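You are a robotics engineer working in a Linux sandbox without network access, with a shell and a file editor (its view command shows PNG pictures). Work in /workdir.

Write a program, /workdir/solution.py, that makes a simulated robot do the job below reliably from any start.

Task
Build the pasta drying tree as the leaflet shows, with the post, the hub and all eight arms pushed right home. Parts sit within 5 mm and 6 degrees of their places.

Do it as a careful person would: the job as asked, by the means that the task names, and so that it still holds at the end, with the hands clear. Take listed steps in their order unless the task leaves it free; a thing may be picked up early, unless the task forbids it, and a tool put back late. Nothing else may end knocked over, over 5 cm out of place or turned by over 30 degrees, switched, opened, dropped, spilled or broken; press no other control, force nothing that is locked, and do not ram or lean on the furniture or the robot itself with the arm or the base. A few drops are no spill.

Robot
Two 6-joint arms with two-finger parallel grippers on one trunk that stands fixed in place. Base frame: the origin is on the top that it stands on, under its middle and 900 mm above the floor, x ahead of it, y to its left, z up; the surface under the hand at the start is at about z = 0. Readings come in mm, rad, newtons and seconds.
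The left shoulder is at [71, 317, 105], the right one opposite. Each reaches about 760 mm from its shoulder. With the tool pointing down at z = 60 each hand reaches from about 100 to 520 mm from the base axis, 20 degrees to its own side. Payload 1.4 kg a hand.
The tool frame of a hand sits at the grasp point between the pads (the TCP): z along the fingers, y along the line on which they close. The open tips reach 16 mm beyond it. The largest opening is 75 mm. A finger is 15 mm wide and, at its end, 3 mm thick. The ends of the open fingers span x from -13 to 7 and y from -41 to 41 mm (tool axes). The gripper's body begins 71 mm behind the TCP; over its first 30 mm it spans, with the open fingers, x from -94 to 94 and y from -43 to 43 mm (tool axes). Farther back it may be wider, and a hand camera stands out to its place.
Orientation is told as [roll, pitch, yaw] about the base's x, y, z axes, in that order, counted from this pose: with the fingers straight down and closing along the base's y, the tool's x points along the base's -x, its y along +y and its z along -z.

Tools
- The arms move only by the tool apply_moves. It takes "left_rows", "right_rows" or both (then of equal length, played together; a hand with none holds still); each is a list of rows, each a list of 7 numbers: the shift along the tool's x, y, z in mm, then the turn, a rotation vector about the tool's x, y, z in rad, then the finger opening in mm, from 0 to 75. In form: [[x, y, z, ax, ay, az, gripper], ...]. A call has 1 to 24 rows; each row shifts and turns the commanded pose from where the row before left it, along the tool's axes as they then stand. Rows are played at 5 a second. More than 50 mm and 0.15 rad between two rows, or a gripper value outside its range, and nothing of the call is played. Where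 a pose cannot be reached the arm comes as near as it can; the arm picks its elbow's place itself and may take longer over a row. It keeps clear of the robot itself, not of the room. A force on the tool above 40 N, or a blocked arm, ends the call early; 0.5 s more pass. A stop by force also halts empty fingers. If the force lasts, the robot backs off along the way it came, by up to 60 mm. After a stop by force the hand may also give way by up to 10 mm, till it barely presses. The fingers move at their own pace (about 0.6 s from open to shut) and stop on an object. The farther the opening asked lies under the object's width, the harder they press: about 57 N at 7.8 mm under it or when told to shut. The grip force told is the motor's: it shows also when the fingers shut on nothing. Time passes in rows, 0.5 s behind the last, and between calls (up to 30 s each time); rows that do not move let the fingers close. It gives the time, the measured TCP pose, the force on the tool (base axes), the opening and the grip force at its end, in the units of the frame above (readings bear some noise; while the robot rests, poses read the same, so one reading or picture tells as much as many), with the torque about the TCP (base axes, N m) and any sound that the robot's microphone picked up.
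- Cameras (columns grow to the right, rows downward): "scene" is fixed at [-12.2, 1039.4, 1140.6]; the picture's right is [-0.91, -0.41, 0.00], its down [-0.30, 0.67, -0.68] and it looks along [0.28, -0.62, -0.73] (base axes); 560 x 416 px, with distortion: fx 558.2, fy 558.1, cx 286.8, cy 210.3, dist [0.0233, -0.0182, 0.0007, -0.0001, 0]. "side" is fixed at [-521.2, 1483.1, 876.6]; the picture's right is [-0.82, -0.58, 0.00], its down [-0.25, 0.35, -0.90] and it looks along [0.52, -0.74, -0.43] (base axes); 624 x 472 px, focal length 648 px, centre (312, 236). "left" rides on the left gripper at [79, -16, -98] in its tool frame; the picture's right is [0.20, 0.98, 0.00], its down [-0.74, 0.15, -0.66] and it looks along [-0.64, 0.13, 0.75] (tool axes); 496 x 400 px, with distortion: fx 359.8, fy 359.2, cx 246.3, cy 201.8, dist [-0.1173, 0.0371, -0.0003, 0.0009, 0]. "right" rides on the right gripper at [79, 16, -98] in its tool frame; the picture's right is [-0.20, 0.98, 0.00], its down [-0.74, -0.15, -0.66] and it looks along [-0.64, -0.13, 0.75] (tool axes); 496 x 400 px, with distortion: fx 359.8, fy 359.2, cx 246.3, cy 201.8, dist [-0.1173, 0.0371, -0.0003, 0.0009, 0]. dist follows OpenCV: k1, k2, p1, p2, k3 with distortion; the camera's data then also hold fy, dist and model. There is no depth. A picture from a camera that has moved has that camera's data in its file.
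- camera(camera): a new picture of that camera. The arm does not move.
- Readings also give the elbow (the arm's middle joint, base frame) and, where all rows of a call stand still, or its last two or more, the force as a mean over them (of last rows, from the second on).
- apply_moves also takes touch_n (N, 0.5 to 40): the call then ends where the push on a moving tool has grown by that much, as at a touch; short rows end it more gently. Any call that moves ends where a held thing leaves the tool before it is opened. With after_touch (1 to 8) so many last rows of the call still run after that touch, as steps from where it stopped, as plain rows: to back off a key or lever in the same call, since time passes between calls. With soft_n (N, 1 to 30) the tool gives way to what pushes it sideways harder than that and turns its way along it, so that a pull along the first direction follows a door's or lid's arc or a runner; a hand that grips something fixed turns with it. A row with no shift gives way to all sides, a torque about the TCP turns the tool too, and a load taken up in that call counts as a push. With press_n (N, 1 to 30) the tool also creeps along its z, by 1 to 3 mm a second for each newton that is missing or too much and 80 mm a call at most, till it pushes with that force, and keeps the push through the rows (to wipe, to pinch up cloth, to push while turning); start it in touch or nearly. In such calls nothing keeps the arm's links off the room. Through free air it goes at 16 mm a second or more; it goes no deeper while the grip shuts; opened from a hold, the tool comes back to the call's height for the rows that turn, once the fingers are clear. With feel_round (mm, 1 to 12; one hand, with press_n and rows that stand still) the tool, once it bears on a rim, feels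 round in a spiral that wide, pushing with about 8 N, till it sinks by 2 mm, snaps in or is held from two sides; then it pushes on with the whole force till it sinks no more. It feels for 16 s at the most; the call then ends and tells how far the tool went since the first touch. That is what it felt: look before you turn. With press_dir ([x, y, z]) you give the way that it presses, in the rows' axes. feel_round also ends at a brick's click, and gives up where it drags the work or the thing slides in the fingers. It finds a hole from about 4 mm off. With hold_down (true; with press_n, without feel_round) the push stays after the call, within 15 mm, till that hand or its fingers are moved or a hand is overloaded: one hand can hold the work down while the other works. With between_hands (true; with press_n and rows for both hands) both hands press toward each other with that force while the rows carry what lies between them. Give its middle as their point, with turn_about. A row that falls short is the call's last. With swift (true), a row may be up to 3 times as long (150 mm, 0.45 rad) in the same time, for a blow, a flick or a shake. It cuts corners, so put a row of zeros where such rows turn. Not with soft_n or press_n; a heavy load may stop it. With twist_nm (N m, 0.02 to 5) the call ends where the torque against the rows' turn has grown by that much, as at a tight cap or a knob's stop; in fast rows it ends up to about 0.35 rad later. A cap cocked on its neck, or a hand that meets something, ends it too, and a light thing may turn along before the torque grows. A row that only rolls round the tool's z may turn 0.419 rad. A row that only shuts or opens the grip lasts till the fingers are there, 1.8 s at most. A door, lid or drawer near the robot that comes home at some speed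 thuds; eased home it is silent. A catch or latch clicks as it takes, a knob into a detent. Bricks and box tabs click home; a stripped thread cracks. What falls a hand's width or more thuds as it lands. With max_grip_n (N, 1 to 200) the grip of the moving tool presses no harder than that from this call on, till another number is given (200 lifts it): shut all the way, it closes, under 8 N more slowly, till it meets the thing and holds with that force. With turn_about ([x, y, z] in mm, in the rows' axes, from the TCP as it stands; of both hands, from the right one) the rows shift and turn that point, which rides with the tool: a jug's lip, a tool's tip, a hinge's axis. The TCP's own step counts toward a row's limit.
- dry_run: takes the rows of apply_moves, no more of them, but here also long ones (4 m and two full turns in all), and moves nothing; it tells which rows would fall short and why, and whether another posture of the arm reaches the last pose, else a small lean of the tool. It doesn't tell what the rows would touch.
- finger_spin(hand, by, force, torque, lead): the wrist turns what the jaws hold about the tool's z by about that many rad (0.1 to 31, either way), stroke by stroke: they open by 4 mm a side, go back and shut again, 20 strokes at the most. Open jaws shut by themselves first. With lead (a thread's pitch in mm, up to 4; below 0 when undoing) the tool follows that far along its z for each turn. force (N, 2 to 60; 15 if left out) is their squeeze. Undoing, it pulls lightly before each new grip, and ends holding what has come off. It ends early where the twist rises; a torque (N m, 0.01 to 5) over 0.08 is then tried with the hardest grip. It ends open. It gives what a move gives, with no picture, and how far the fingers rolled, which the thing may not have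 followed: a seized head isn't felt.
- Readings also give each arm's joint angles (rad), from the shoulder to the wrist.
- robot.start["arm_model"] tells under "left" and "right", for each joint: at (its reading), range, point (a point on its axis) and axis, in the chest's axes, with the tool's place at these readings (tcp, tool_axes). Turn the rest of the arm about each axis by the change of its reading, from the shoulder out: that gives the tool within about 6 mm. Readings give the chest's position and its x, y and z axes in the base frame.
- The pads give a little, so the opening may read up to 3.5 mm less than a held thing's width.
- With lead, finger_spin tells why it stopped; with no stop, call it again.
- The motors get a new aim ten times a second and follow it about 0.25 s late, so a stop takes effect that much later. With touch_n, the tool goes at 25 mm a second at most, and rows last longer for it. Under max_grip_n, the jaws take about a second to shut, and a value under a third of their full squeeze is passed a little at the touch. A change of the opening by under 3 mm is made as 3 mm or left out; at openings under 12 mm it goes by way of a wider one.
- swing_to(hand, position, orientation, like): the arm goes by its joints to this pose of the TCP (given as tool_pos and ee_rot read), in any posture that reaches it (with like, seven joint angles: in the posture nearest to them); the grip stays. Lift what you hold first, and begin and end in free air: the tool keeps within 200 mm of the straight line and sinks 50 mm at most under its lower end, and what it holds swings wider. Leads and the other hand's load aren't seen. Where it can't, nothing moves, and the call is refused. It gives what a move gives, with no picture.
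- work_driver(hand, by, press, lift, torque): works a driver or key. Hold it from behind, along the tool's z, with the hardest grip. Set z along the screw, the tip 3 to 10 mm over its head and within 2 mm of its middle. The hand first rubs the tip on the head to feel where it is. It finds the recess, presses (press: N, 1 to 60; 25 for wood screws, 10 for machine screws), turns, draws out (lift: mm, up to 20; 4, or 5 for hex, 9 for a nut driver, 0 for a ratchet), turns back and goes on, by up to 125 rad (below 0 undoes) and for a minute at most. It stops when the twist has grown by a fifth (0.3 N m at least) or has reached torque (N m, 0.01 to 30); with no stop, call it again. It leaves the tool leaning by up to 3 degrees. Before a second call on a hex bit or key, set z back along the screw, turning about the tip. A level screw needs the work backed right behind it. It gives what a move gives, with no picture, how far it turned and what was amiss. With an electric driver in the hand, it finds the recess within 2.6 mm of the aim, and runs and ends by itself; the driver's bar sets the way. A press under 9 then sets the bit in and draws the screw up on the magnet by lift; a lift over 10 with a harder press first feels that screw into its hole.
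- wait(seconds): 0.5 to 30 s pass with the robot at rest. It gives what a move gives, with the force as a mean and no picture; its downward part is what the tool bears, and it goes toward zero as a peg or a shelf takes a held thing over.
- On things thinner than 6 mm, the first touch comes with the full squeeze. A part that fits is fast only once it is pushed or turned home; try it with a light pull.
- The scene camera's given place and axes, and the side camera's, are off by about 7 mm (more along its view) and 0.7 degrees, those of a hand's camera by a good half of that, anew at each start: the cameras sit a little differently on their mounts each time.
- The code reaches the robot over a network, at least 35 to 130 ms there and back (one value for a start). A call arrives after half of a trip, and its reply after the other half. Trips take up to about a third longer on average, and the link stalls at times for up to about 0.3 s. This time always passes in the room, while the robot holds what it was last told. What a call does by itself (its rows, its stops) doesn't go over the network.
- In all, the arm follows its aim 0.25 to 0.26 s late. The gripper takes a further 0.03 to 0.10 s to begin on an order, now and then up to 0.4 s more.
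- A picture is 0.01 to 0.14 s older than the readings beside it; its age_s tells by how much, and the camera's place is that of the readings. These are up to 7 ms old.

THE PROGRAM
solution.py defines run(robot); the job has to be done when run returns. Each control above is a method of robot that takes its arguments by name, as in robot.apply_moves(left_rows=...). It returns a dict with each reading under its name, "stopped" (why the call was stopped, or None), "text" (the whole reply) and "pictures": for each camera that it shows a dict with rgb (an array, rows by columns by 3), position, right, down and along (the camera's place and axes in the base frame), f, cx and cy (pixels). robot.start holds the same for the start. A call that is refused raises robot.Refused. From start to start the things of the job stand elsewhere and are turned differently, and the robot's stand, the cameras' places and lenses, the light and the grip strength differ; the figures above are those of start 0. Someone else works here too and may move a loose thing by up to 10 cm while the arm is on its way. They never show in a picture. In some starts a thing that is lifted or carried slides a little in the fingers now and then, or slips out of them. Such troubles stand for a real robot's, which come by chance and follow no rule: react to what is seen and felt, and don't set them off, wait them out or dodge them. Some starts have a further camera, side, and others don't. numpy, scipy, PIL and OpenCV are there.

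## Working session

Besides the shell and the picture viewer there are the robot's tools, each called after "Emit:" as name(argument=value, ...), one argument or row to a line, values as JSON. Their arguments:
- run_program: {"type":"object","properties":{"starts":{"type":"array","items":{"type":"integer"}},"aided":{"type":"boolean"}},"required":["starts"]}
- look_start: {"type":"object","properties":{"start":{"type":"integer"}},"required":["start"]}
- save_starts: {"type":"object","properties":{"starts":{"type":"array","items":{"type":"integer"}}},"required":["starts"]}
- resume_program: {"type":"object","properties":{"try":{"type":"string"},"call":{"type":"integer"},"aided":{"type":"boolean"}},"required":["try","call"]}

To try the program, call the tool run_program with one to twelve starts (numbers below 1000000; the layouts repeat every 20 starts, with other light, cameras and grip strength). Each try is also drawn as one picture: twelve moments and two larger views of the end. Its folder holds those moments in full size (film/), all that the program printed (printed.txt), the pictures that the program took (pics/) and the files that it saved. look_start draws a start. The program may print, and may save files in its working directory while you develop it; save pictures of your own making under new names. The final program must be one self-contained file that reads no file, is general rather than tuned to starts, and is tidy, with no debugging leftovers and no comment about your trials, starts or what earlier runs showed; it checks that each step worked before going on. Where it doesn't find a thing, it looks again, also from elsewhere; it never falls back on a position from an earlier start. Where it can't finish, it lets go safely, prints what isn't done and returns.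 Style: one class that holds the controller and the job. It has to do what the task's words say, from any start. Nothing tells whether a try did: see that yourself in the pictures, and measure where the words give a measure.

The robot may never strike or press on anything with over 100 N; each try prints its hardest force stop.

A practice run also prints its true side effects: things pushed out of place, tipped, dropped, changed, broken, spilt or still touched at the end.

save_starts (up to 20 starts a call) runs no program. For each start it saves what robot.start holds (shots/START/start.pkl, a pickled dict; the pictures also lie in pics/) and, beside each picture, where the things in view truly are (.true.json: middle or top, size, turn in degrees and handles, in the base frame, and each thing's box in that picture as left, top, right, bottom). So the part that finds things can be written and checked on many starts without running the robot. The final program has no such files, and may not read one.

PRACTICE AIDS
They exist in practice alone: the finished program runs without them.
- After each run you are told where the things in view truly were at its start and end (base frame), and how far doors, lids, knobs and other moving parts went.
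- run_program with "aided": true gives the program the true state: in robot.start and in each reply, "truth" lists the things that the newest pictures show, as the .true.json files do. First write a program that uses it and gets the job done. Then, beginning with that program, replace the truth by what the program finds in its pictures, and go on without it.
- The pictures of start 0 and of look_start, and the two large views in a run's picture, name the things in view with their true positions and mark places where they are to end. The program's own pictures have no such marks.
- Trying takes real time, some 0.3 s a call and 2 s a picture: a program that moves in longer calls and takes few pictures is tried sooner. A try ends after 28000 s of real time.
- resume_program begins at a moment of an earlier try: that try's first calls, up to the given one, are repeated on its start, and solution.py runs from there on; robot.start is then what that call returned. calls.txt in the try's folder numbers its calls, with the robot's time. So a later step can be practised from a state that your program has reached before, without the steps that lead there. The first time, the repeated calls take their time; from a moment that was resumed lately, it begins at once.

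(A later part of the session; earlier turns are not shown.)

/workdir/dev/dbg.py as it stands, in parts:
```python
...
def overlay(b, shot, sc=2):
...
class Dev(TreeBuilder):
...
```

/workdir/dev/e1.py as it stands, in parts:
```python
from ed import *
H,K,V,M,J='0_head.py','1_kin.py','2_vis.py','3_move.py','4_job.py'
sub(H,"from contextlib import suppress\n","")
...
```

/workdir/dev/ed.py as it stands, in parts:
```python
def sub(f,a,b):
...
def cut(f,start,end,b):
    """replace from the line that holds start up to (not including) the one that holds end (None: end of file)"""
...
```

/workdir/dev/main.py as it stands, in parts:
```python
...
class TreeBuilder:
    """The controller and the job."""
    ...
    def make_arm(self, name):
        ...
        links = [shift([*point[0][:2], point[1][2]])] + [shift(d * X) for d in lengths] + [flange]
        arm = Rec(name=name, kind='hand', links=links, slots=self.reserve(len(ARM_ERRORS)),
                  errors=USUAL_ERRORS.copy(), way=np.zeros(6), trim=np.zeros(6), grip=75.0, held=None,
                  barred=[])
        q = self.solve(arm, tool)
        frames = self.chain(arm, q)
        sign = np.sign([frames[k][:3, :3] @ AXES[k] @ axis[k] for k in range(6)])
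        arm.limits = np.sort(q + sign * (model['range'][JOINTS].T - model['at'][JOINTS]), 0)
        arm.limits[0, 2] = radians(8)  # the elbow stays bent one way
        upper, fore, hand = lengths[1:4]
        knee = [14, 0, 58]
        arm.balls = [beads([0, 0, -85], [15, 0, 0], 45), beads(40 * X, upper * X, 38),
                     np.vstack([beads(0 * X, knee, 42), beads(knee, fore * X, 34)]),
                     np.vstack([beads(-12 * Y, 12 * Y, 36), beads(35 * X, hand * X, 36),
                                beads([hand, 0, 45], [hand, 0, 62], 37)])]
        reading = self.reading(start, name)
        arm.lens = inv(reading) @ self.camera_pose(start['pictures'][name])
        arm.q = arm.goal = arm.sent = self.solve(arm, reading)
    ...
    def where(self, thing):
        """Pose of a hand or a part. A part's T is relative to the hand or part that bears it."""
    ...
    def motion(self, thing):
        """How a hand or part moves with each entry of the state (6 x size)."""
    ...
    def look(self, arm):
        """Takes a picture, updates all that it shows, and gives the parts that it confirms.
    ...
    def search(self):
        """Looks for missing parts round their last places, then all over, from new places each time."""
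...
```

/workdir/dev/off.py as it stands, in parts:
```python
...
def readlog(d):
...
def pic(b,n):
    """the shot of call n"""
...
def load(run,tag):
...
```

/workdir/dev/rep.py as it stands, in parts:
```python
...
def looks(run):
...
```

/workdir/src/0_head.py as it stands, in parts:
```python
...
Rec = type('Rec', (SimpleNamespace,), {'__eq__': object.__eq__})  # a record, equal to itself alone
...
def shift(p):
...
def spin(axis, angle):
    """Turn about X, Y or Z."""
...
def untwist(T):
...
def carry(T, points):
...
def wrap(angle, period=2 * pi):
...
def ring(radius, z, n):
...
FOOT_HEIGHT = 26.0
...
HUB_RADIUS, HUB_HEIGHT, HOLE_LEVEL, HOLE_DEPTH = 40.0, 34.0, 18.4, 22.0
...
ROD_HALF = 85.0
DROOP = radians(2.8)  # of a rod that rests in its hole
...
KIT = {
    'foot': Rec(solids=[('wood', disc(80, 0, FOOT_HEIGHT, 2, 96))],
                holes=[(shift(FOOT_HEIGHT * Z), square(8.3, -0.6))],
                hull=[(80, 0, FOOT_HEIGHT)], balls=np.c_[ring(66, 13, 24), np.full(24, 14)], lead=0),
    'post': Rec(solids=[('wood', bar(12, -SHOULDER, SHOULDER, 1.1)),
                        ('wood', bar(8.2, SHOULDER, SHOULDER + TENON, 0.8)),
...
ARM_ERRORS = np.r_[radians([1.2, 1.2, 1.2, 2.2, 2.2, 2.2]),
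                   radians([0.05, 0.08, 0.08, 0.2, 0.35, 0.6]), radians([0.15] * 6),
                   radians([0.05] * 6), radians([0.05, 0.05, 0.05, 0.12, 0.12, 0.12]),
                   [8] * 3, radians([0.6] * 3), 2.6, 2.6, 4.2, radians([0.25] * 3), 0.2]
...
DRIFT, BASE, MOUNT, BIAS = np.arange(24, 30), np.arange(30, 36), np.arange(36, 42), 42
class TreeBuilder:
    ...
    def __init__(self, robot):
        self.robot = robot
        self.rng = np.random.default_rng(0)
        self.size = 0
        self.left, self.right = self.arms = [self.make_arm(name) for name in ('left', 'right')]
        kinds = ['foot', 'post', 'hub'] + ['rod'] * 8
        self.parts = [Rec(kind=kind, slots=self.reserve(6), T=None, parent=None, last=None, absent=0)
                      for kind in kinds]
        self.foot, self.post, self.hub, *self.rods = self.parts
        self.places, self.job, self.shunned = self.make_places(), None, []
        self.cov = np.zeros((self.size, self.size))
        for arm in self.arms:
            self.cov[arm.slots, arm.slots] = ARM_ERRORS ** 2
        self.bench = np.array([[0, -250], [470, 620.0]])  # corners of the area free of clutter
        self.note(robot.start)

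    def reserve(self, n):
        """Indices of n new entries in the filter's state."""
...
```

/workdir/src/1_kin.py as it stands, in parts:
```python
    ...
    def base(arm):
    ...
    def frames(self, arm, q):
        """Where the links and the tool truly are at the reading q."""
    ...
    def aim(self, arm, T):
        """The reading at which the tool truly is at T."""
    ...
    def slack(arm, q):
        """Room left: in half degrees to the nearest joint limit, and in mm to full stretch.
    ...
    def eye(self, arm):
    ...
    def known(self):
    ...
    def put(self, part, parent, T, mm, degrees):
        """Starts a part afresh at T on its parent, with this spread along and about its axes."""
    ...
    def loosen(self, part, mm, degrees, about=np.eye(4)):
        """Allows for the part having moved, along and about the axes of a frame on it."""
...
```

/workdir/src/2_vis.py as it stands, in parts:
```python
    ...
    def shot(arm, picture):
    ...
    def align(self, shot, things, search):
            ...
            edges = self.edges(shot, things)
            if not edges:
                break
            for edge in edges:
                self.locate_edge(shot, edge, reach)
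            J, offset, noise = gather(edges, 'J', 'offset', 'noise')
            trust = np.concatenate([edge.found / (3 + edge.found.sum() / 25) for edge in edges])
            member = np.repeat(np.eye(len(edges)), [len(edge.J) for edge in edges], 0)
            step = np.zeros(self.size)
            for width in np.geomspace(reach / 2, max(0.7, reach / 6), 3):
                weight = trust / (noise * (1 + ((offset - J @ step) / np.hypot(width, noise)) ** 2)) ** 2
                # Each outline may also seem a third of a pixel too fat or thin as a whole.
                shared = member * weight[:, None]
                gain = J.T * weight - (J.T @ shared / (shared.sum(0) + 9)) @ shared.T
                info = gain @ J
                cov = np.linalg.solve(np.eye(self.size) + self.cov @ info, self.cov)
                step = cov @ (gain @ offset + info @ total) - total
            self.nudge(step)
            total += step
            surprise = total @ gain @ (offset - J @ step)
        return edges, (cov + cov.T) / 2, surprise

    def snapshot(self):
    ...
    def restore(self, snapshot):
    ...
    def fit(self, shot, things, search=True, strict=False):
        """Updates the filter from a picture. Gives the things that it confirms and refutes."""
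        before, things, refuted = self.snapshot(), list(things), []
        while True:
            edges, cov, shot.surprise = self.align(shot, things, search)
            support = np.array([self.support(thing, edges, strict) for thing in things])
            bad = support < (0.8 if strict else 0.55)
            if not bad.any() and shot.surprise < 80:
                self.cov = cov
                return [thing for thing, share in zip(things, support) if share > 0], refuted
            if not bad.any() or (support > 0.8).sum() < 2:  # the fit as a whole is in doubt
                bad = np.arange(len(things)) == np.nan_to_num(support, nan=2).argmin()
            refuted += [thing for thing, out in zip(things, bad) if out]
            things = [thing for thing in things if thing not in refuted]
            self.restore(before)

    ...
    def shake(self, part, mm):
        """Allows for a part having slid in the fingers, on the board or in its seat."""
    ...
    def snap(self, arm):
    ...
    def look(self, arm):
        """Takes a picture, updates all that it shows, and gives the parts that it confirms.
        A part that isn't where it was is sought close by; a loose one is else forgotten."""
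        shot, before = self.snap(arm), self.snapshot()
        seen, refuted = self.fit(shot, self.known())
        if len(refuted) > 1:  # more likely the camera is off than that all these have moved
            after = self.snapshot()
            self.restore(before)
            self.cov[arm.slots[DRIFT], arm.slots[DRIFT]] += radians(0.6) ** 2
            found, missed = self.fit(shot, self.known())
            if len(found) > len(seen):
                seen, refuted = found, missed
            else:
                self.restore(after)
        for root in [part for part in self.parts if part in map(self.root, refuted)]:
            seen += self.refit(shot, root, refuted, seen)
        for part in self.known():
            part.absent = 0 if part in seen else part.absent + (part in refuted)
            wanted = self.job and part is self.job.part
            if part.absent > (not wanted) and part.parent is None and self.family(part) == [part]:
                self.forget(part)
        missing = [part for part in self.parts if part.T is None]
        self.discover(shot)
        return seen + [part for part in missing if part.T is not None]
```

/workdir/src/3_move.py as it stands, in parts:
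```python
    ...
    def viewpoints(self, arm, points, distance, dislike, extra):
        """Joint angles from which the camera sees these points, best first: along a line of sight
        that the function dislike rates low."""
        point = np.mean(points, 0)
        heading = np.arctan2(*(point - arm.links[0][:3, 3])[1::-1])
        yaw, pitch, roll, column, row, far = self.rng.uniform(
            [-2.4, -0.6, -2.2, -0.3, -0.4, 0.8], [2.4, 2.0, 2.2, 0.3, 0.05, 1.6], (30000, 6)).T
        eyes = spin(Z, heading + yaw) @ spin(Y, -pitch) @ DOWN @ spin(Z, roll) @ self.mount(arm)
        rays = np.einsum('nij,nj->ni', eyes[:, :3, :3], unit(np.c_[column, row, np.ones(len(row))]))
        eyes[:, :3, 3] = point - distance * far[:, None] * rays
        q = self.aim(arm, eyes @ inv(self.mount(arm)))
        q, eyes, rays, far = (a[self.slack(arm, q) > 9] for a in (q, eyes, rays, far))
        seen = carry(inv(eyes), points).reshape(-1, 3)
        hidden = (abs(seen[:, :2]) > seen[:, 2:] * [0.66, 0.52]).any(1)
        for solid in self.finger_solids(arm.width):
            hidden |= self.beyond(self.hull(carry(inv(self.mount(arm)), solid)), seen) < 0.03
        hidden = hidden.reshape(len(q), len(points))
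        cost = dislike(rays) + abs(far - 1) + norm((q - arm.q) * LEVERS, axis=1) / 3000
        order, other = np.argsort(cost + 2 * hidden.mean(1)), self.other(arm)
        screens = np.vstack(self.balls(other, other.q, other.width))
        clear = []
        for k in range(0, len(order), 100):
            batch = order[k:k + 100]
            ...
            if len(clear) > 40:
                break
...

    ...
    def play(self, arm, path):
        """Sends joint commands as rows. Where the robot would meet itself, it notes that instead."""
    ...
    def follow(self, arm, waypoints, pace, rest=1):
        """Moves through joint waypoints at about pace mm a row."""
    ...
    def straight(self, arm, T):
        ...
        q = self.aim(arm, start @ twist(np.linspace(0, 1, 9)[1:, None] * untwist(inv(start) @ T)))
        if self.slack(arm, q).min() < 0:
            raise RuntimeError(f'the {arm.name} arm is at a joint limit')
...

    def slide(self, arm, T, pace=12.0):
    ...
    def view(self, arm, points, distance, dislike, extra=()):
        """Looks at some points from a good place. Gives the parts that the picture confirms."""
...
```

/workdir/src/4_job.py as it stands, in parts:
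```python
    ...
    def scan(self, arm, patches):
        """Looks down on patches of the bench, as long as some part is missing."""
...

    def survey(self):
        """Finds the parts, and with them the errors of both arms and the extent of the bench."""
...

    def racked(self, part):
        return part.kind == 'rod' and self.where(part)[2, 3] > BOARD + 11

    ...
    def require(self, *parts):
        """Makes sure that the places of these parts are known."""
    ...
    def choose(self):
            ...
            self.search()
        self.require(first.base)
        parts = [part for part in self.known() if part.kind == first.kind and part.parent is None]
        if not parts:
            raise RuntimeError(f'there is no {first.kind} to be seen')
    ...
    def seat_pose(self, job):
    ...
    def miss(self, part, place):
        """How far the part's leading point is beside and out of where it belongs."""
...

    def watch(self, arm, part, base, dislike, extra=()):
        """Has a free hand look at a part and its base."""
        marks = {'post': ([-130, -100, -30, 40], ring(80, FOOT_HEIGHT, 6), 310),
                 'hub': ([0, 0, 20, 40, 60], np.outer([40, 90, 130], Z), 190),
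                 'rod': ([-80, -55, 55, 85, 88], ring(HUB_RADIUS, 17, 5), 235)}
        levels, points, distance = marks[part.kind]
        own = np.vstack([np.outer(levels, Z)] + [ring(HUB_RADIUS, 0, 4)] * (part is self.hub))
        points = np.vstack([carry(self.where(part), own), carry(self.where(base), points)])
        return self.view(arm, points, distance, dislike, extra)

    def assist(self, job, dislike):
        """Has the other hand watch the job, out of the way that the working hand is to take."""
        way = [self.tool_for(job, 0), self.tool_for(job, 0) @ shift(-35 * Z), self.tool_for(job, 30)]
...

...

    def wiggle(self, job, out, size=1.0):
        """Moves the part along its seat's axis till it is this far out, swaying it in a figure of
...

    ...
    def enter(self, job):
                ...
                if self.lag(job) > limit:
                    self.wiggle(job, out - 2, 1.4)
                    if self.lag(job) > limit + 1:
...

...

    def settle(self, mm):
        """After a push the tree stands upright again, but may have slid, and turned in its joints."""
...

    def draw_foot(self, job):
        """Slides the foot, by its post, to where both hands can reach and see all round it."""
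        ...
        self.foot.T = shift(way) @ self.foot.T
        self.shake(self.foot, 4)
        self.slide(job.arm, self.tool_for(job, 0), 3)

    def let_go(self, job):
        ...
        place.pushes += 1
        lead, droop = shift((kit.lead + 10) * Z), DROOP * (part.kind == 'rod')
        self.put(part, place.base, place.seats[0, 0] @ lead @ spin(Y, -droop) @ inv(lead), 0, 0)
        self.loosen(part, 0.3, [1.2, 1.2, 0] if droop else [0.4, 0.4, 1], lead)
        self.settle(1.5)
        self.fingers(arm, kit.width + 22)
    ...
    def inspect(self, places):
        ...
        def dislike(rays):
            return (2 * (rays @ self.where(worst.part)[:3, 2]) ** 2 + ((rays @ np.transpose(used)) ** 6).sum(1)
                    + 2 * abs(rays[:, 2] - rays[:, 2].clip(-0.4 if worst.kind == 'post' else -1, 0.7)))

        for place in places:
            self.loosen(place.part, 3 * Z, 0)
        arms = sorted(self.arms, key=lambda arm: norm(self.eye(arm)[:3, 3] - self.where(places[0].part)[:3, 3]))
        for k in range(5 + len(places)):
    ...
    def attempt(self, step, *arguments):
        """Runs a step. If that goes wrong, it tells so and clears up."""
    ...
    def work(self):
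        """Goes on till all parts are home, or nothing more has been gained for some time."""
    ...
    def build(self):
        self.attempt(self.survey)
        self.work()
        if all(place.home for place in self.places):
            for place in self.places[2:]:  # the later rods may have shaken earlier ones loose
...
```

Emit:
run_program(
  starts=[31],
)

```text
start 31: the program ran to its end; ended at 80 s after 93 calls; force stops 0; side effects: none; picture: runs/034_start31/film.png
truly, at the start (base frame, mm): drying tree post middle [360.0, 70.0, 20.0], turned -90.0 degrees; drying tree hub middle [428.0, 371.0, 38.0], turned -80.0 degrees; drying arm middle [420.0, 444.0, 24.0], turned -90.0 degrees; drying arm middle [420.0, 488.0, 24.0], turned -90.0 degrees; drying arm middle [420.0, 532.0, 24.0], turned -90.0 degrees; drying arm middle [420.0, 576.0, 24.0], turned -90.0 degrees; drying arm middle [420.0, -6.0, 24.0], turned -90.0 degrees; drying arm middle [420.0, -50.0, 24.0], turned -90.0 degrees; drying arm middle [420.0, -94.0, 24.0], turned -90.0 degrees; drying arm middle [420.0, -138.0, 24.0], turned -90.0 degrees; pasta dough piece middle [320.0, -360.0, 8.0], turned 100.0 degrees; salad spinner lid middle [658.0, -220.0, 143.0], turned to -0.0 degrees (shut 0.0, open 100.0); spinner basket middle [660.0, -220.0, 57.0], turned to 0.0 degrees (shut 0.0, open 360.0); salad spinner middle [669.0, -220.0, 70.0], turned -90.0 degrees; bean cup middle [289.0, 799.0, 35.0], turned 120.0 degrees; salad spinner crank middle [707.0, -220.0, 184.0], turned to 0.0 degrees (shut 0.0, open 360.0)
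truly, at the end (base frame, mm): drying tree post middle [360.0, 70.0, 20.0], turned -90.0 degrees; drying tree hub middle [428.0, 371.0, 38.0], turned -80.0 degrees; drying arm middle [420.0, 444.0, 24.0], turned -90.0 degrees; drying arm middle [420.0, 488.0, 24.0], turned -90.0 degrees; drying arm middle [420.0, 532.0, 24.0], turned -90.0 degrees; drying arm middle [420.0, 576.0, 24.0], turned -90.0 degrees; drying arm middle [420.0, -6.0, 24.0], turned -90.0 degrees; drying arm middle [420.0, -50.0, 24.0], turned -90.0 degrees; drying arm middle [420.0, -94.0, 24.0], turned -90.0 degrees; drying arm middle [420.0, -138.0, 24.0], turned -90.0 degrees; pasta dough piece middle [320.0, -360.0, 8.0], turned 100.0 degrees; salad spinner lid middle [658.0, -220.0, 143.0], turned to -0.0 degrees (shut 0.0, open 100.0); spinner basket middle [660.0, -220.0, 57.0], turned to 0.0 degrees (shut 0.0, open 360.0); salad spinner middle [669.0, -220.0, 70.0], turned -90.0 degrees; drying tree foot middle [325.0, 220.0, 21.0], turned -90.0 degrees; salad spinner crank middle [707.0, -220.0, 184.0], turned to 0.0 degrees (shut 0.0, open 360.0)
truly, parts that move: salad spinner lid turns from 0 (shut) to 100 (open) degrees: -0 at the start, -0 to -0 on the way, -0 at the end; spinner basket turns from 0 (shut) to 360 (open) degrees: 0 at the start, 0 to 0 on the way, 0 at the end; salad spinner crank turns from 0 (shut) to 360 (open) degrees: 0 at the start, 0 to 0 on the way, 0 at the end
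real 55 s, cpu 3 s
```

```bash
cd /workdir; cat runs/034_start31/out.txt
```

```text
0 rows 15 dt 3.8 px [0.5, 0.30000001192092896, 0.6000000238418579, 0.30000001192092896, 0.20000000298023224] t 3.4
    read [[-0.0, 0.0], [-0.1, -0.0], [-0.1, -0.0], [-0.1, -0.0], [-0.1, -0.0], [-0.1, -0.0]]
1 rows 14 dt 4.1 px [5.900000095367432, 5.0, 3.799999952316284, 2.799999952316284, 2.5999999046325684] t 3.5
    read [[-0.2, -0.1], [-2.0, -2.1], [-1.8, -1.9], [-1.8, -2.0], [-1.8, -1.9], [-1.8, -2.0]]
2 rows 10 dt 3.2 px [35.599998474121094, 29.600000381469727, 25.600000381469727, 18.0, 13.100000381469727] t 3.5
    read [[0.6, 0.6], [0.5, 0.5], [0.7, 0.7], [0.7, 0.7], [0.6, 0.7], [0.6, 0.6]]
3 rows 7 dt 2.5 px [0.10000000149011612, 0.30000001192092896, 0.10000000149011612, 0.30000001192092896, 0.20000000298023224] t 3.4
    read [[-0.0, -0.0], [0.0, 0.0], [0.0, 0.0], [0.0, 0.0], [0.0, 0.0], [0.0, 0.0]]
4 rows 13 dt 3.6 px [0.20000000298023224, 0.6000000238418579, 0.5, 0.4000000059604645, 0.20000000298023224] t 3.6
    read [[-0.1, 0.0], [-0.2, 0.1], [-0.2, 0.1], [-0.2, 0.1], [-0.2, 0.1], [-0.2, 0.1]]
5 rows 16 dt 4.3 px [0.20000000298023224, 0.20000000298023224, 0.20000000298023224, 0.10000000149011612, 0.30000001192092896] t 3.5
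    read [[0.2, 0.3], [-0.2, 0.0], [-0.2, 0.1], [-0.2, 0.1], [-0.2, 0.1], [-0.2, 0.1]]
6 rows 25 dt 6.7 px [0.20000000298023224, 0.20000000298023224, 0.20000000298023224, 0.5, 0.30000001192092896] t 3.6
    read [[-0.0, 0.0], [-0.2, -0.2], [-0.2, -0.2], [-0.2, -0.3], [-0.2, -0.2], [-0.2, -0.2]]
7 rows 19 dt 4.9 px [0.20000000298023224, 0.20000000298023224, 0.4000000059604645, 0.30000001192092896, 0.30000001192092896] t 3.6
    read [[0.0, 0.0], [-0.2, -0.1], [-0.2, -0.1], [-0.2, -0.0], [-0.2, -0.0], [-0.2, -0.0]]
8 rows 17 dt 4.4 px [0.30000001192092896, 0.30000001192092896, 0.30000001192092896, 0.5, 0.20000000298023224] t 3.4
    read [[-0.0, 0.0], [-0.1, 0.2], [-0.1, 0.2], [-0.1, 0.2], [-0.1, 0.2], [-0.1, 0.2]]
9 rows 19 dt 4.9 px [0.20000000298023224, 0.4000000059604645, 0.20000000298023224, 0.30000001192092896, 0.4000000059604645] t 3.6
    read [[-0.0, 0.0], [-0.2, -0.0], [-0.2, -0.0], [-0.2, -0.0], [-0.2, -0.0], [-0.2, -0.0]]
```

```bash
cd /workdir/dev; cat > an11.py <<'E'
from off import *
import re
rows=[]
for d in sorted(glob.glob('/workdir/runs/032_*')):
    L=readlog(d); out=[]
    lines=open(d+'/out.txt').read().splitlines(); n=0; arm=None
    for i,l in enumerate(lines):
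        if l.startswith('job '): arm='left' if ' left ' in l else 'right'; pl=re.search(r'place (\d+)',l); pl=pl[1] if pl else '-'
        if l.startswith('look '):
            w=l.split(); n=int(w[1]); side='left' if w[2]=='l' else 'right'
            r=[x[2] for x in L[:n] if side+'_joint angles' in x[2]][-1]; q5=np.degrees(r[side+'_joint angles'][5])-90
            f=l.split('|')[1].split(); sh=[float(x) for x in re.findall(r':([0-9.]+)',l.split('|')[0])]
            if n>60 and sh and not(d.endswith('31') and n>472) and not d.endswith('23'): rows.append((abs(q5),float(f[0].split('-')[0]),len(f)>2,np.median(sh)))
        if l.strip().startswith('ready'):
            r=[x[2] for x in L[:n] if arm+'_joint angles' in x[2]][-1]; out.append('%s%s:%.0f'%(pl,arm[0],np.degrees(r[arm+'_joint angles'][5])-90))
    print(d[-7:],' '.join(out))
R=np.array(rows)
for a in range(0,90,10):
    k=(R[:,0]>=a)&(R[:,0]<a+10); print(a,k.sum(),'surprise med/90',np.percentile(R[k,1],[50,90]),'refit',R[k,2].mean().round(2),'shift',np.percentile(R[k,3],[50,90]))
E
python an11.py; grep -n -B12 -A14 "does not come into line" ../runs/032_start34/out.txt | cut -c1-150
```

```text
start23 0r:-32 0r:-31 1l:-20 2l:-45 6l:-61 8r:14 4l:-68 9r:27 5l:-7
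start26 0l:-52 1l:27 6l:-7 8r:1 4l:-67 2r:-69 9r:19 5l:11 7r:-20 3l:-11
start27 0l:42 1l:22 2l:-61 6l:-17 8r:-1 4l:-71 9r:18 5l:-4 7r:-22 3l:-17
start31 0r:-34 1l:-31 8r:1 6l:-58 2r:-59 4l:-62 9r:19 5l:-3 7r:-20 3l:-15
start32 0r:-25 1l:26 2l:-49 6l:-6 8r:-1 4l:-48 9l:29
start33 0l:37 1l:-24 8r:4 6l:-34 2r:-74 2r:-73 4l:-62 9r:11 5l:1 7r:-25 3l:-16
start34 0r:-31 1l:28 1l:29 1l:28 1l:31 8r:5 6l:-24 2r:-63 4l:-70 3l:-16 9r:28 7l:21 5l:-9
start45 0l:-49 1l:22 2r:-71 6l:-19 4l:-66 8r:2 9r:19 5l:-4 7r:-19 3l:-16
0 177 surprise med/90 [ 4. 14.] refit 0.03 shift [0.8  1.77]
10 168 surprise med/90 [ 4. 13.] refit 0.04 shift [0.78 2.13]
20 159 surprise med/90 [ 3. 13.] refit 0.04 shift [1.   2.06]
30 86 surprise med/90 [ 4.  13.5] refit 0.07 shift [0.85 2.38]
40 52 surprise med/90 [ 4.  15.8] refit 0.02 shift [0.9  2.68]
50 61 surprise med/90 [ 5. 15.] refit 0.05 shift [1.3  2.35]
60 51 surprise med/90 [ 5. 17.] refit 0.0 shift [0.9 2.9]
70 47 surprise med/90 [ 6.  23.4] refit 0.06 shift [1.   2.16]
80 15 surprise med/90 [3.  8.6] refit 0.13 shift [0.7  2.04]
246-job rod 7 [412.85 -94.    23.09] place 9 right [ 5.  0. 24.] [-0.92  0.    0.38] -0.92 8.0
247-look 453 r rod7:0.3   | 0 0.5s
248-look 455 r rod7:0.2   | 0 0.5s
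249-look 460 r rod7:0.6   | 0 0.6s
250-   seat room 6.981231259417612
251-look 463 r rod7:0.8   | 0 0.5s
252-look 466 l post:0.9 hub:0.8 rod5:0.9 rod6:0.5 rod7:1.3 rod10:1.1   | 4 1.1s
253-   sight [0.76 0.27 0.59] 1 0.71 [-1.39  2.41 46.7 ]
254-look 468 l foot:1.2 post:0.9 hub:0.8 rod5:0.9 rod7:0.5 rod10:0.9   | 6 1.2s
255-   sight [ 0.81  0.59 -0.04] 2 0.47 [-0.35  1.53 46.62]
256-look 471 l foot:0.2 post:0.1 hub:0.1 rod5:0.1 rod7:0.5   | 3 1.1s
257-look 472 r rod7:0.1   | 0 0.5s
258:Setback: the rod does not come into line.
259-== mark 480 job t 1317.9
260-   seat room 6.541016679225777
261-look 484 r rod7:0.0   | 0 0.5s
262-look 487 l post:0.3 hub:0.3 rod5:0.2 rod7:1.4 rod8:0.6   | 2 0.9s
263-   sight [0.89 0.46 0.04] 1 0.66 [-3.95  0.92 46.07]
264-look 490 l post:0.7 hub:0.5 rod5:0.3 rod6:0.4 rod7:0.5   | 2 0.9s
265-   sight [ 0.49 -0.76 -0.42] 2 0.36 [-3.8   1.08 45.9 ]
266-look 496 l post:0.1 hub:0.1 rod5:0.1 rod6:0.1 rod7:0.3 rod10:0.1   | 1 0.8s
267-look 497 r rod7:0.0   | 0 0.4s
268-   ready [ 0.32 -0.52 26.17]
269-         hub [374. 204. 284.] yaw 180.0 tilt 0 | r132.2 dz1 az-45 tilt98
270-   lag [-0.03 -0.31 10.93] [ 1.32 -2.68  7.6 ] True True
271-         hub [374. 209. 284.] yaw 180.0 tilt 1 | r113.1 dz-2 az-46 tilt97
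272-   lag [0.14 0.42 0.37] [ 2.2  -2.02 -6.71] True True
```

```bash
cd /workdir/dev; cat > an12.py <<'E'
from off import *
import re
def yaw(T): return np.degrees(np.arctan2(T[1,0],T[0,0]))
w=lambda a:(a+45)%90-45
for d in sorted(glob.glob('/workdir/runs/03[0-2]_*')):
    if not os.path.exists(d+'/out.txt'): continue
    L=readlog(d); lines=open(d+'/out.txt').read().splitlines(); kind=None
    for i,l in enumerate(lines):
        if l.startswith('job '): kind=l.split()[1]
        if l.startswith('look '): n=int(l.split()[1])
        if l.strip().startswith('ready') and kind in('hub','post'):
            f=sorted(glob.glob(d+'/st/%04d*.pkl'%(n-1)))
            if not f: continue
            class R: start=L[0][2]; Refused=Exception
            os.chdir('/workdir/tmp'); b=Dev(R,f[-1]); T={}
            for x in L[max(0,n-12):n+1]:
                if x[0]=='camera':
                    for t in x[2].get('truth') or []: T[t['name'].split()[-1]]=t.get('yaw')
            p,q=(b.hub,b.post) if kind=='hub' else (b.post,b.foot)
            sd=lambda p:np.degrees(np.sqrt((b.motion(p)@b.cov@b.motion(p).T)[5,5]))
            if q.kind not in T: continue
            lag=[x for x in lines[i:i+7] if 'lag' in x]
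            print(d[-11:],kind,'part est %.1f true %.0f sd %.1f | base est %.1f true %.0f sd %.1f'%(w(yaw(b.where(p))),w(T[p.kind]),sd(p),w(yaw(b.where(q))),w(T[q.kind]),sd(q)),'lag',[re.findall(r'-?[0-9.]+',x)[2] for x in lag])
E
python an12.py
```

```text
032_start23 post part est 1.8 true 1 sd 0.7 | base est 1.7 true 0 sd 0.9 lag ['19.66', '19.4']
032_start23 post part est 1.2 true 1 sd 0.8 | base est 1.4 true 0 sd 1.5 lag ['9.61', '-0.32']
032_start23 hub part est 1.9 true 3 sd 0.4 | base est 2.1 true 2 sd 1.2 lag ['9.42', '0.5']
032_start26 post part est 0.6 true 0 sd 0.7 | base est 0.5 true 0 sd 0.8 lag ['10.62', '2.44']
032_start26 hub part est 0.0 true 0 sd 0.5 | base est 0.5 true 1 sd 0.7 lag ['9.55', '-0.65']
032_start27 post part est 1.4 true 1 sd 0.6 | base est 1.3 true 0 sd 0.8 lag ['9.96', '1.63']
032_start27 hub part est 3.4 true 3 sd 0.4 | base est 3.3 true 2 sd 1.0 lag ['9.81', '0.1']
032_start31 post part est 0.1 true 1 sd 0.7 | base est -0.0 true 0 sd 0.8 lag ['16.44', '6.97', '-0.84']
032_start31 hub part est 1.6 true 2 sd 0.5 | base est 1.5 true 1 sd 0.7 lag ['9.01', '0.38']
032_start32 post part est -2.3 true -3 sd 0.8 | base est -2.3 true 0 sd 0.9 lag ['19.4']
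032_start32 hub part est -2.1 true -3 sd 0.5 | base est -2.0 true -1 sd 0.9 lag ['9.68']
032_start33 post part est 0.5 true 0 sd 0.7 | base est 0.3 true 0 sd 0.7 lag ['7.01', '0.8']
032_start33 hub part est 1.5 true 1 sd 0.5 | base est 2.0 true 1 sd 0.9 lag ['9.48', '0.36']
032_start34 post part est -1.6 true -1 sd 0.7 | base est -1.5 true 0 sd 0.7 lag ['16.57', '4.72', '-0.82']
032_start34 hub part est -6.2 true -6 sd 0.4 | base est -6.1 true 0 sd 1.2 lag ['17.17', '16.8']
032_start34 hub part est -4.5 true -4 sd 0.4 | base est -4.7 true -1 sd 1.4 lag ['16.82', '16.54']
032_start34 hub part est -5.6 true -6 sd 0.4 | base est -5.4 true -1 sd 1.0 lag ['21.15', '21.2']
032_start34 hub part est -3.6 true -3 sd 0.4 | base est -3.4 true 0 sd 1.2 lag ['7.64', '-0.18']
032_start45 post part est -0.5 true 0 sd 0.7 | base est -0.6 true 0 sd 0.9 lag ['11.02', '1.99']
032_start45 hub part est 1.9 true 2 sd 0.5 | base est 2.0 true 0 sd 1.1 lag ['9.04', '0.16']
```

```bash
cd /workdir/dev; cat > an13.py <<'E'
from off import *
import rep
def yaw(T): return np.degrees(np.arctan2(T[1,0],T[0,0]))
w=lambda a:(a+45)%90-45
run=sys.argv[1]; ims=[]
for n in rep.looks(run):
    if not int(sys.argv[2])<=n<=int(sys.argv[3]): continue
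    b=load(run,n-1); s=pic(b,n); p=b.post
    sd=lambda p:np.degrees(np.sqrt((b.motion(p)@b.cov@b.motion(p).T)[5,5]))
    y0,s0=w(yaw(b.where(p))),sd(p)
    b.snap=lambda arm:s; b.discover=lambda s:None; seen=TreeBuilder.look(b,s.arm)
    v=(b.where(p)-b.eye(s.arm))[:3,3]
    print(n,s.arm.name[0],'yaw %.1f(%.1f) -> %.1f(%.1f) foot %.1f'%(y0,s0,w(yaw(b.where(p))),sd(p),w(yaw(b.where(b.foot)))),p in seen,'az %.0f dist %.0f'%(np.degrees(np.arctan2(v[1],v[0])),norm(v)),'bias',s.arm.errors[BIAS].round(2))
    if abs(y0-w(yaw(b.where(p))))>0.9 and len(ims)<4: ims.append(overlay(b,s,1.5))
if ims: ims+=[ims[0]*0]*(-len(ims)%2); cv2.imwrite('/workdir/tmp/m.png',np.vstack([np.hstack(ims[k:k+2]) for k in range(0,len(ims),2)]))
E
python an13.py 32_34 60 135
```

```text
64 l yaw -1.5(0.7) -> -1.6(0.7) foot -1.5 True az 39 dist 308 bias -0.08
65 r yaw -1.6(0.7) -> -1.6(0.7) foot -1.5 True az 79 dist 129 bias 0.13
83 l yaw -1.5(2.5) -> -1.5(2.5) foot -1.5 False az -35 dist 356 bias -0.08
86 r yaw -1.5(2.5) -> -7.1(1.6) foot -6.1 True az 75 dist 318 bias 0.14
88 l yaw -7.1(1.6) -> -6.8(1.5) foot -5.9 True az 29 dist 287 bias -0.09
90 r yaw -6.8(1.5) -> -6.6(1.3) foot -5.6 True az 98 dist 326 bias 0.11
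96 l yaw -6.6(1.3) -> -6.6(1.3) foot -5.6 False az -66 dist 155 bias -0.09
98 l yaw -6.6(1.3) -> -6.6(1.3) foot -5.6 False az -78 dist 167 bias -0.08
103 l yaw -6.6(1.3) -> -6.6(1.3) foot -5.6 False az -85 dist 164 bias -0.07
108 r yaw -6.6(1.3) -> -6.3(1.2) foot -5.4 True az 40 dist 187 bias 0.1
113 l yaw -6.3(1.2) -> -6.3(1.2) foot -5.4 False az 16 dist 237 bias -0.07
116 r yaw -6.3(1.2) -> -5.9(1.2) foot -5.1 True az 125 dist 242 bias 0.08
119 r yaw -5.9(1.2) -> -6.0(1.2) foot -5.2 True az 40 dist 251 bias 0.07
123 r yaw -6.0(1.2) -> -6.1(1.2) foot -5.3 True az 40 dist 251 bias 0.05
124 l yaw -6.1(1.2) -> -6.1(1.2) foot -5.3 False az 18 dist 227 bias -0.07
```

View /workdir/tmp/m.png

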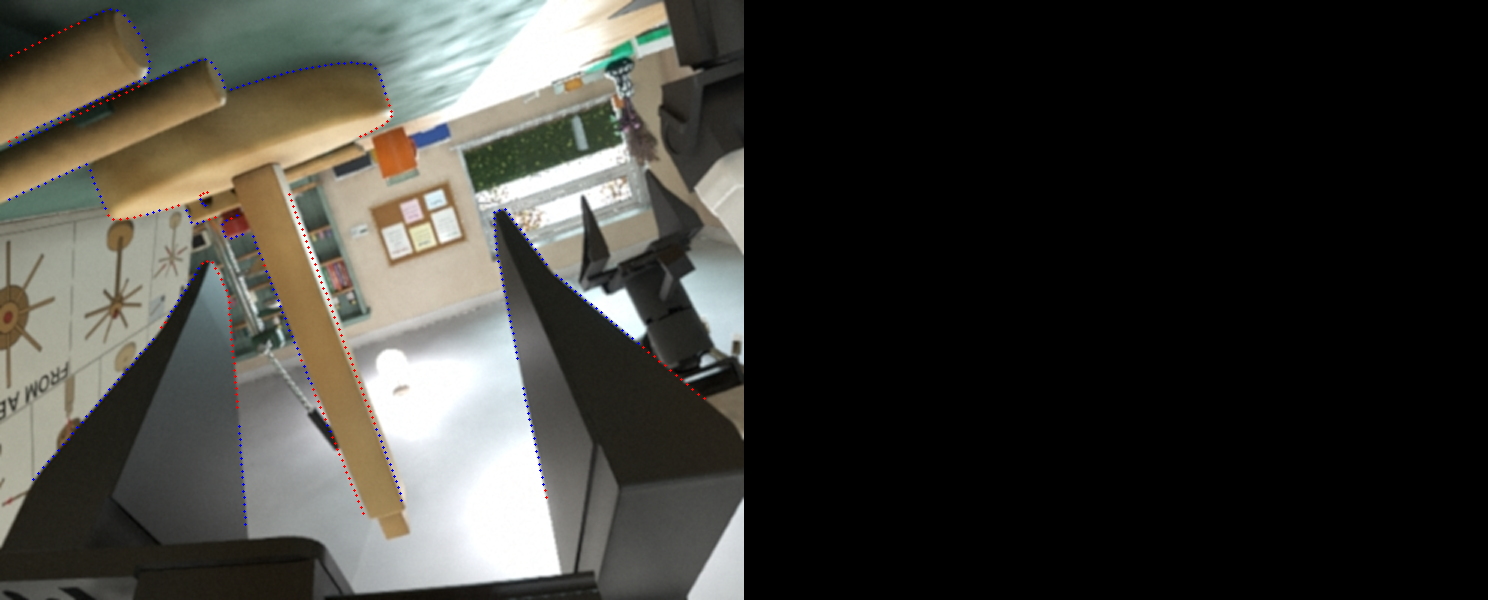

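```bash
cd /workdir; cp -r src src_old4; cd dev; python - <<'E'
from ed import *
# wrist limits
sub('0_head.py',"""        arm.limits[0, 2] = radians(8)  # the elbow stays bent one way
""" if False else "Rec(kind=kind, slots=self.reserve(6), T=None, parent=None, last=None, absent=0)\n                      for kind in kinds]",
"Rec(kind=kind, slots=self.reserve(6), T=None, parent=None, last=None, origin=None,\n                          absent=0) for kind in kinds]") if 'last=None, absent=0' in open('../src/0_head.py').read() else None
E
grep -n "last=None\|self.bench = \|elbow stays" ../src/*.py; cat ed.py
```

```text
../src/0_head.py:189:        self.parts = [Rec(kind=kind, slots=self.reserve(6), T=None, parent=None, last=None, origin=None,
../src/0_head.py:196:        self.bench = np.array([[0, -250], [470, 620.0]])  # corners of the area free of clutter
../src/1_kin.py:23:        arm.limits[0, 2] = radians(8)  # the elbow stays bent one way
../src/4_job.py:25:            self.bench = np.array([[0, rods[:, 1].min() - 115],
def sub(f,a,b):
    f='/workdir/src/'+f; s=open(f).read(); assert s.count(a)==1,(f,s.count(a),a); open(f,'w').write(s.replace(a,b))
def cut(f,start,end,b):
    """replace from the line that holds start up to (not including) the one that holds end (None: end of file)"""
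    f='/workdir/src/'+f; s=open(f).read(); assert s.count(start)==1,(f,s.count(start),start)
    i=s.rfind('\n',0,s.index(start))+1; j=len(s) if end is None else s.rfind('\n',0,s.index(end,i+len(start)))+1
    open(f,'w').write(s[:i]+b+s[j:])
```

```bash
cd /workdir/dev; python - <<'E'
from ed import *
sub('0_head.py',"[[0, -250], [470, 620.0]]","[[0, -250], [450, 620.0]]")
sub('1_kin.py',"""        arm.limits[0, 2] = radians(8)  # the elbow stays bent one way
""","""        arm.limits[0, 2] = radians(8)  # the elbow stays bent one way
        arm.limits[:, 4] = radians([-78, 78])  # near the wrist's singular pose the readings go astray
""")
sub('3_move.py',"""        q, eyes, rays, far = (a[self.slack(arm, q) > 9] for a in (q, eyes, rays, far))
""","""        easy = (self.slack(arm, q) > 9) & (abs(q[:, 4]) < radians(67))
        q, eyes, rays, far = (a[easy] for a in (q, eyes, rays, far))
""")
# fatness
sub('2_vis.py',"""            step = np.zeros(self.size)
            for width in""","""            # Each outline may also seem too fat or thin as a whole, the post's most: its faces glare.
            fatness = np.array([1.2 if edge.owner is self.post else 0.33 for edge in edges])
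            step = np.zeros(self.size)
            for width in""")
sub('2_vis.py',"""                # Each outline may also seem a third of a pixel too fat or thin as a whole.
""","")
sub('2_vis.py',"(shared.sum(0) + 9)","(shared.sum(0) + fatness ** -2)")
cut('2_vis.py',"        shot, before = self.snap(arm), self.snapshot()","        for root in [part for part in self.parts if part in map","""        shot, before, eye = self.snap(arm), self.snapshot(), self.eye(arm)
        # From afar one rod in a rack is easily taken for the next.
        things = [part for part in self.known() if part.kind != 'rod' or part.parent
                  or norm((self.where(part) - eye)[:3, 3]) < 450]
        seen, refuted = self.fit(shot, things)
        if len(refuted) > 1:  # more likely the camera is off than that all these have moved
            after = self.snapshot()
            self.restore(before)
            self.cov[arm.slots[DRIFT], arm.slots[DRIFT]] += radians(0.6) ** 2
            found, missed = self.fit(shot, things)
            if len(found) > len(seen):
                seen, refuted = found, missed
            else:
                self.restore(after)
""")
sub('2_vis.py',"""                self.cov = cov
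                return [thing""","""                self.cov = cov
                if shot.surprise > 30:  # the arm is less well known than was thought
                    self.cov[shot.arm.slots, shot.arm.slots] += 0.01 * ARM_ERRORS ** 2
                return [thing""")
cut('4_job.py',"    def survey(self):","    def racked(self, part):",'''    def rise(self):
        """Learns from the own fingers how each camera sits, and lifts both hands off the bench."""
        for arm in self.arms:
            self.fit(self.shot(arm, self.robot.start['pictures'][arm.name]), [arm])
            self.follow(arm, np.array([arm.q - [0, 0.6, 0, 0, 0, 0]]), 25)

    def survey(self):
        """Finds the parts, and with them the errors of both arms."""
        self.scan(self.left, [(375, y) for y in (540, 420, 300, 180)])
        self.scan(self.right, [(375, y) for y in (230, 110, -10, -130)])
        self.search()

    def measure_bench(self):
        """The area that is free of clutter ends a hand's width beyond the rods' places."""
        for rod in self.rods:
            if rod.T is not None and rod.parent is None:
                rod.origin = self.where(rod)
        spots = np.array([rod.origin[:3, 3] for rod in self.rods if rod.origin is not None])
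        if len(spots) > 4:
            self.bench = np.array([[0, spots[:, 1].min() - 115],
                                   [np.median(spots[:, 0]) + ROD_HALF + 30, spots[:, 1].max() + 115]])

''')
sub('4_job.py',"""        self.require(first.base)
        parts =""","""        self.require(first.base)
        self.measure_bench()
        parts =""")
sub('4_job.py',"""        self.attempt(self.survey)
        self.work()
""","""        self.attempt(self.rise)
        self.attempt(self.survey)
        if len(self.known()) < len(self.parts):
            self.attempt(self.survey)
        self.work()
""")
# watch marks
cut('4_job.py',"    def watch(self, arm, part, base, dislike, extra=()):","    def assist(self",'''    def watch(self, arm, part, base, dislike, extra=()):
        """Has a free hand look at a part and its base."""
        post = [-130, -100, -30, 40] if part.parent in self.arms else [-90, 100, 120, 130, 140]
        marks = {'post': (post, ring(80, FOOT_HEIGHT, 6), 310),
                 'hub': ([0, 0, 20, 40, 60], np.outer([40, 90, 130], Z), 190),
                 'rod': ([-80, -55, 55, 85, 88], ring(HUB_RADIUS, 17, 5), 235)}
        levels, points, distance = marks[part.kind]
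        own = np.vstack([np.outer(levels, Z)] + [ring(HUB_RADIUS, 0, 4)] * (part is self.hub))
        points = np.vstack([carry(self.where(part), own), carry(self.where(base), points)])
        return self.view(arm, points, distance, dislike, extra)

''')
# wiggle with twist
cut('4_job.py',"    def wiggle(self, job, out, size=1.0):","        if self.slack(arm, q).min() < 0:",'''    def wiggle(self, job, out, stuck=False):
        """Moves the part along its seat's axis till it is this far out, swaying it in a figure of
        eight. The tree is so light that a part which rubs would tip it over rather than slide.
        A part that is stuck sways wider, and a square joint is then also turned to and fro."""
        arm, seat = job.arm, self.seat_pose(job)
        start = (inv(seat) @ self.frames(arm, arm.goal)[6] @ job.part.T)[2, 3]
        turn = radians(6) * (stuck and job.part.kind != 'rod')
        cycles = max(round(abs(out - start) / 3.2), 5 if turn else 3)
        t = np.arange(1, 8 * cycles + 1) / 8
        sway = (1.4 if stuck and not turn else 1) * np.c_[2.5 * np.sin(2 * pi * t), 2 * np.sin(pi * t), 0 * t]
        sway = sway @ (self.where(job.place.base) @ job.place.seats[0, 0])[:3, :3].T
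        way = shift(np.outer(start + (out - start) * t / cycles, Z)) @ spin(Z, turn * np.sin(2 * pi * t / cycles))
        q = self.aim(arm, shift(sway) @ seat @ way @ inv(job.part.T))
''')
sub('4_job.py',"self.wiggle(job, out - 2, 1.4)","self.wiggle(job, out - 2, stuck=True)")
cut('4_job.py',"    def settle(self, mm):","    def draw_foot(self, job):",'''    def rest(self, place, out=0, turn=0):
        """Takes a part to rest in its seat, this far out and turned this far within the joint's play."""
        part, rod = place.part, place.kind == 'rod'
        lead = shift((KIT[place.kind].lead + 10) * Z)
        T = lead @ spin(Y, -DROOP) @ inv(lead) if rod else spin(Z, np.clip(wrap(turn, pi / 2), -0.03, 0.03))
        self.put(part, place.base, place.seats[0, 0] @ shift(out * Z) @ T, 0, 0)
        self.loosen(part, 0.3, [1.2, 1.2, 0] if rod else [0.4, 0.4, 1], lead)

    def settle(self, mm):
        """After a push the tree stands upright again, but may have slid, and turned in its joints."""
        self.shake(self.foot, mm)
        for place in self.places[:2]:
            if place.home:
                self.rest(place, turn=untwist(inv(place.seats[0, 0]) @ place.part.T)[5])

''')
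sub('4_job.py',"""        self.shake(self.foot, 4)
        self.slide(job.arm""","""        self.loosen(self.foot, [4, 4, 0], 0.7 * Z)
        self.slide(job.arm""")
cut('4_job.py',"        lead, droop = shift((kit.lead + 10)","        self.settle(1.5)","""        self.rest(place)
""")
sub('4_job.py',"""                    + 2 * abs(rays[:, 2] - rays[:, 2].clip(-0.4 if worst.kind == 'post' else -1, 0.7)))

        for place in places:
            self.loosen(place.part, 3 * Z, 0)
""","""                    + 3 * abs(rays[:, 2] - rays[:, 2].clip(*(-0.6, -0.35) if worst.kind == 'post' else (-1, 0.7))))

        for place in places:
            if place.kind == 'rod':
                self.rest(place, max(self.miss(place.part, place)[2], 0))
            self.loosen(place.part, 3 * Z, 0)
""")
E
cd ..; sh dev/mk.sh; cat dev/mock.py | head -120
```

```text
import sys; sys.path.insert(0,'/workdir/dev')
from truth import *
class Mock:
    Refused=KeyError
    def __init__(s,start):
        s.start=pickle.load(open(f'/workdir/shots/{start%20}/start.pkl','rb'))
        s.T={n:TreeBuilder.reading(s.start,n) for n in ('left','right')}; s.w={n:75. for n in s.T}; s.calls=0; s.rows=0; s.b=None
    def reply(s):
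        r={'stopped':None}
        for n,T in s.T.items():
            r[n+'_tool_pos']=T[:3,3]; r[n+'_ee_rot']=Rotation.from_matrix((T@inv(DOWN))[:3,:3]).as_euler('xyz'); r[n+'_gripper_width']=s.w[n]
        return r
    def apply_moves(s,**k):
        s.calls+=1
        for key,rows in k.items():
            if not key.endswith('rows'): continue
            n=key[:-5]; s.rows+=len(rows)
            for row in rows:
                assert norm(row[:3])<=50 and norm(row[3:6])<=0.15,row
                s.T[n]=s.T[n]@twist(row[:6]); s.w[n]=row[6] or KIT[s.b.job.part.kind].width-1
        return s.reply()
    def dry_run(s,**k): return {'text':'every row is in reach'}
    def wait(s,**k): return s.reply()
class B(TreeBuilder):
    looks=0
    def survey(s):
        for p,T in zip(s.parts,true_parts(s.layout)): s.put(p,None,T,.1,.1)
        ends = np.vstack([carry(s.where(rod), [ROD_HALF * Z, -ROD_HALF * Z]) for rod in s.rods])
        s.bench = np.array([ends.min(0)[:2] - 115, ends.max(0)[:2] + [30, 115]])
        for a in s.arms: s.park(a)
    def look(s,arm): s.looks+=1; s.cov=np.eye(s.size)*1e-9; return s.known()
    def view(s,arm,points,*a):
        r=super().view(arm,points,*a)
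        if 'view' in VERB:
            d=np.mean(points,0)-s.eye(arm)[:3,3]; print('      view',unit(d),round(norm(d)),'' if r else 'NONE')
        return r
    def snap(s,arm): pass
    def lag(s,job): return 0
    def route(s,arm,goal):
        t=time.time(); w=super().route(arm,goal)
        if w is None: print('NOWAY',arm.name,np.degrees(arm.goal).round(),np.degrees(goal).round(),s.clearance(arm,np.array([arm.goal,goal])),[f.name for f in traceback.extract_stack()[-7:-3]])
        if time.time()-t>4: print('   slow route',round(time.time()-t))
        return w
    def best_pose(s,*a): return 1
    def tell(s,*w):
        if w[0]=='trouble' and not isinstance(w[1],RuntimeError): traceback.print_exc()
        if w[0].strip() in VERB: print(*w)
VERB=sys.argv[2].split(',') if len(sys.argv)>2 else ['job']
if __name__=='__main__':
  for st in eval(sys.argv[1]):
    t=time.time(); r=Mock(st); b=r.b=B(r); b.layout=st; b.build()
    print('START',st,'done',sum(bool(p.part) for p in b.places),'calls',r.calls,'rows',r.rows,'looks',b.looks,'cpu',round(time.time()-t),b.where(b.foot)[:2,3])
```

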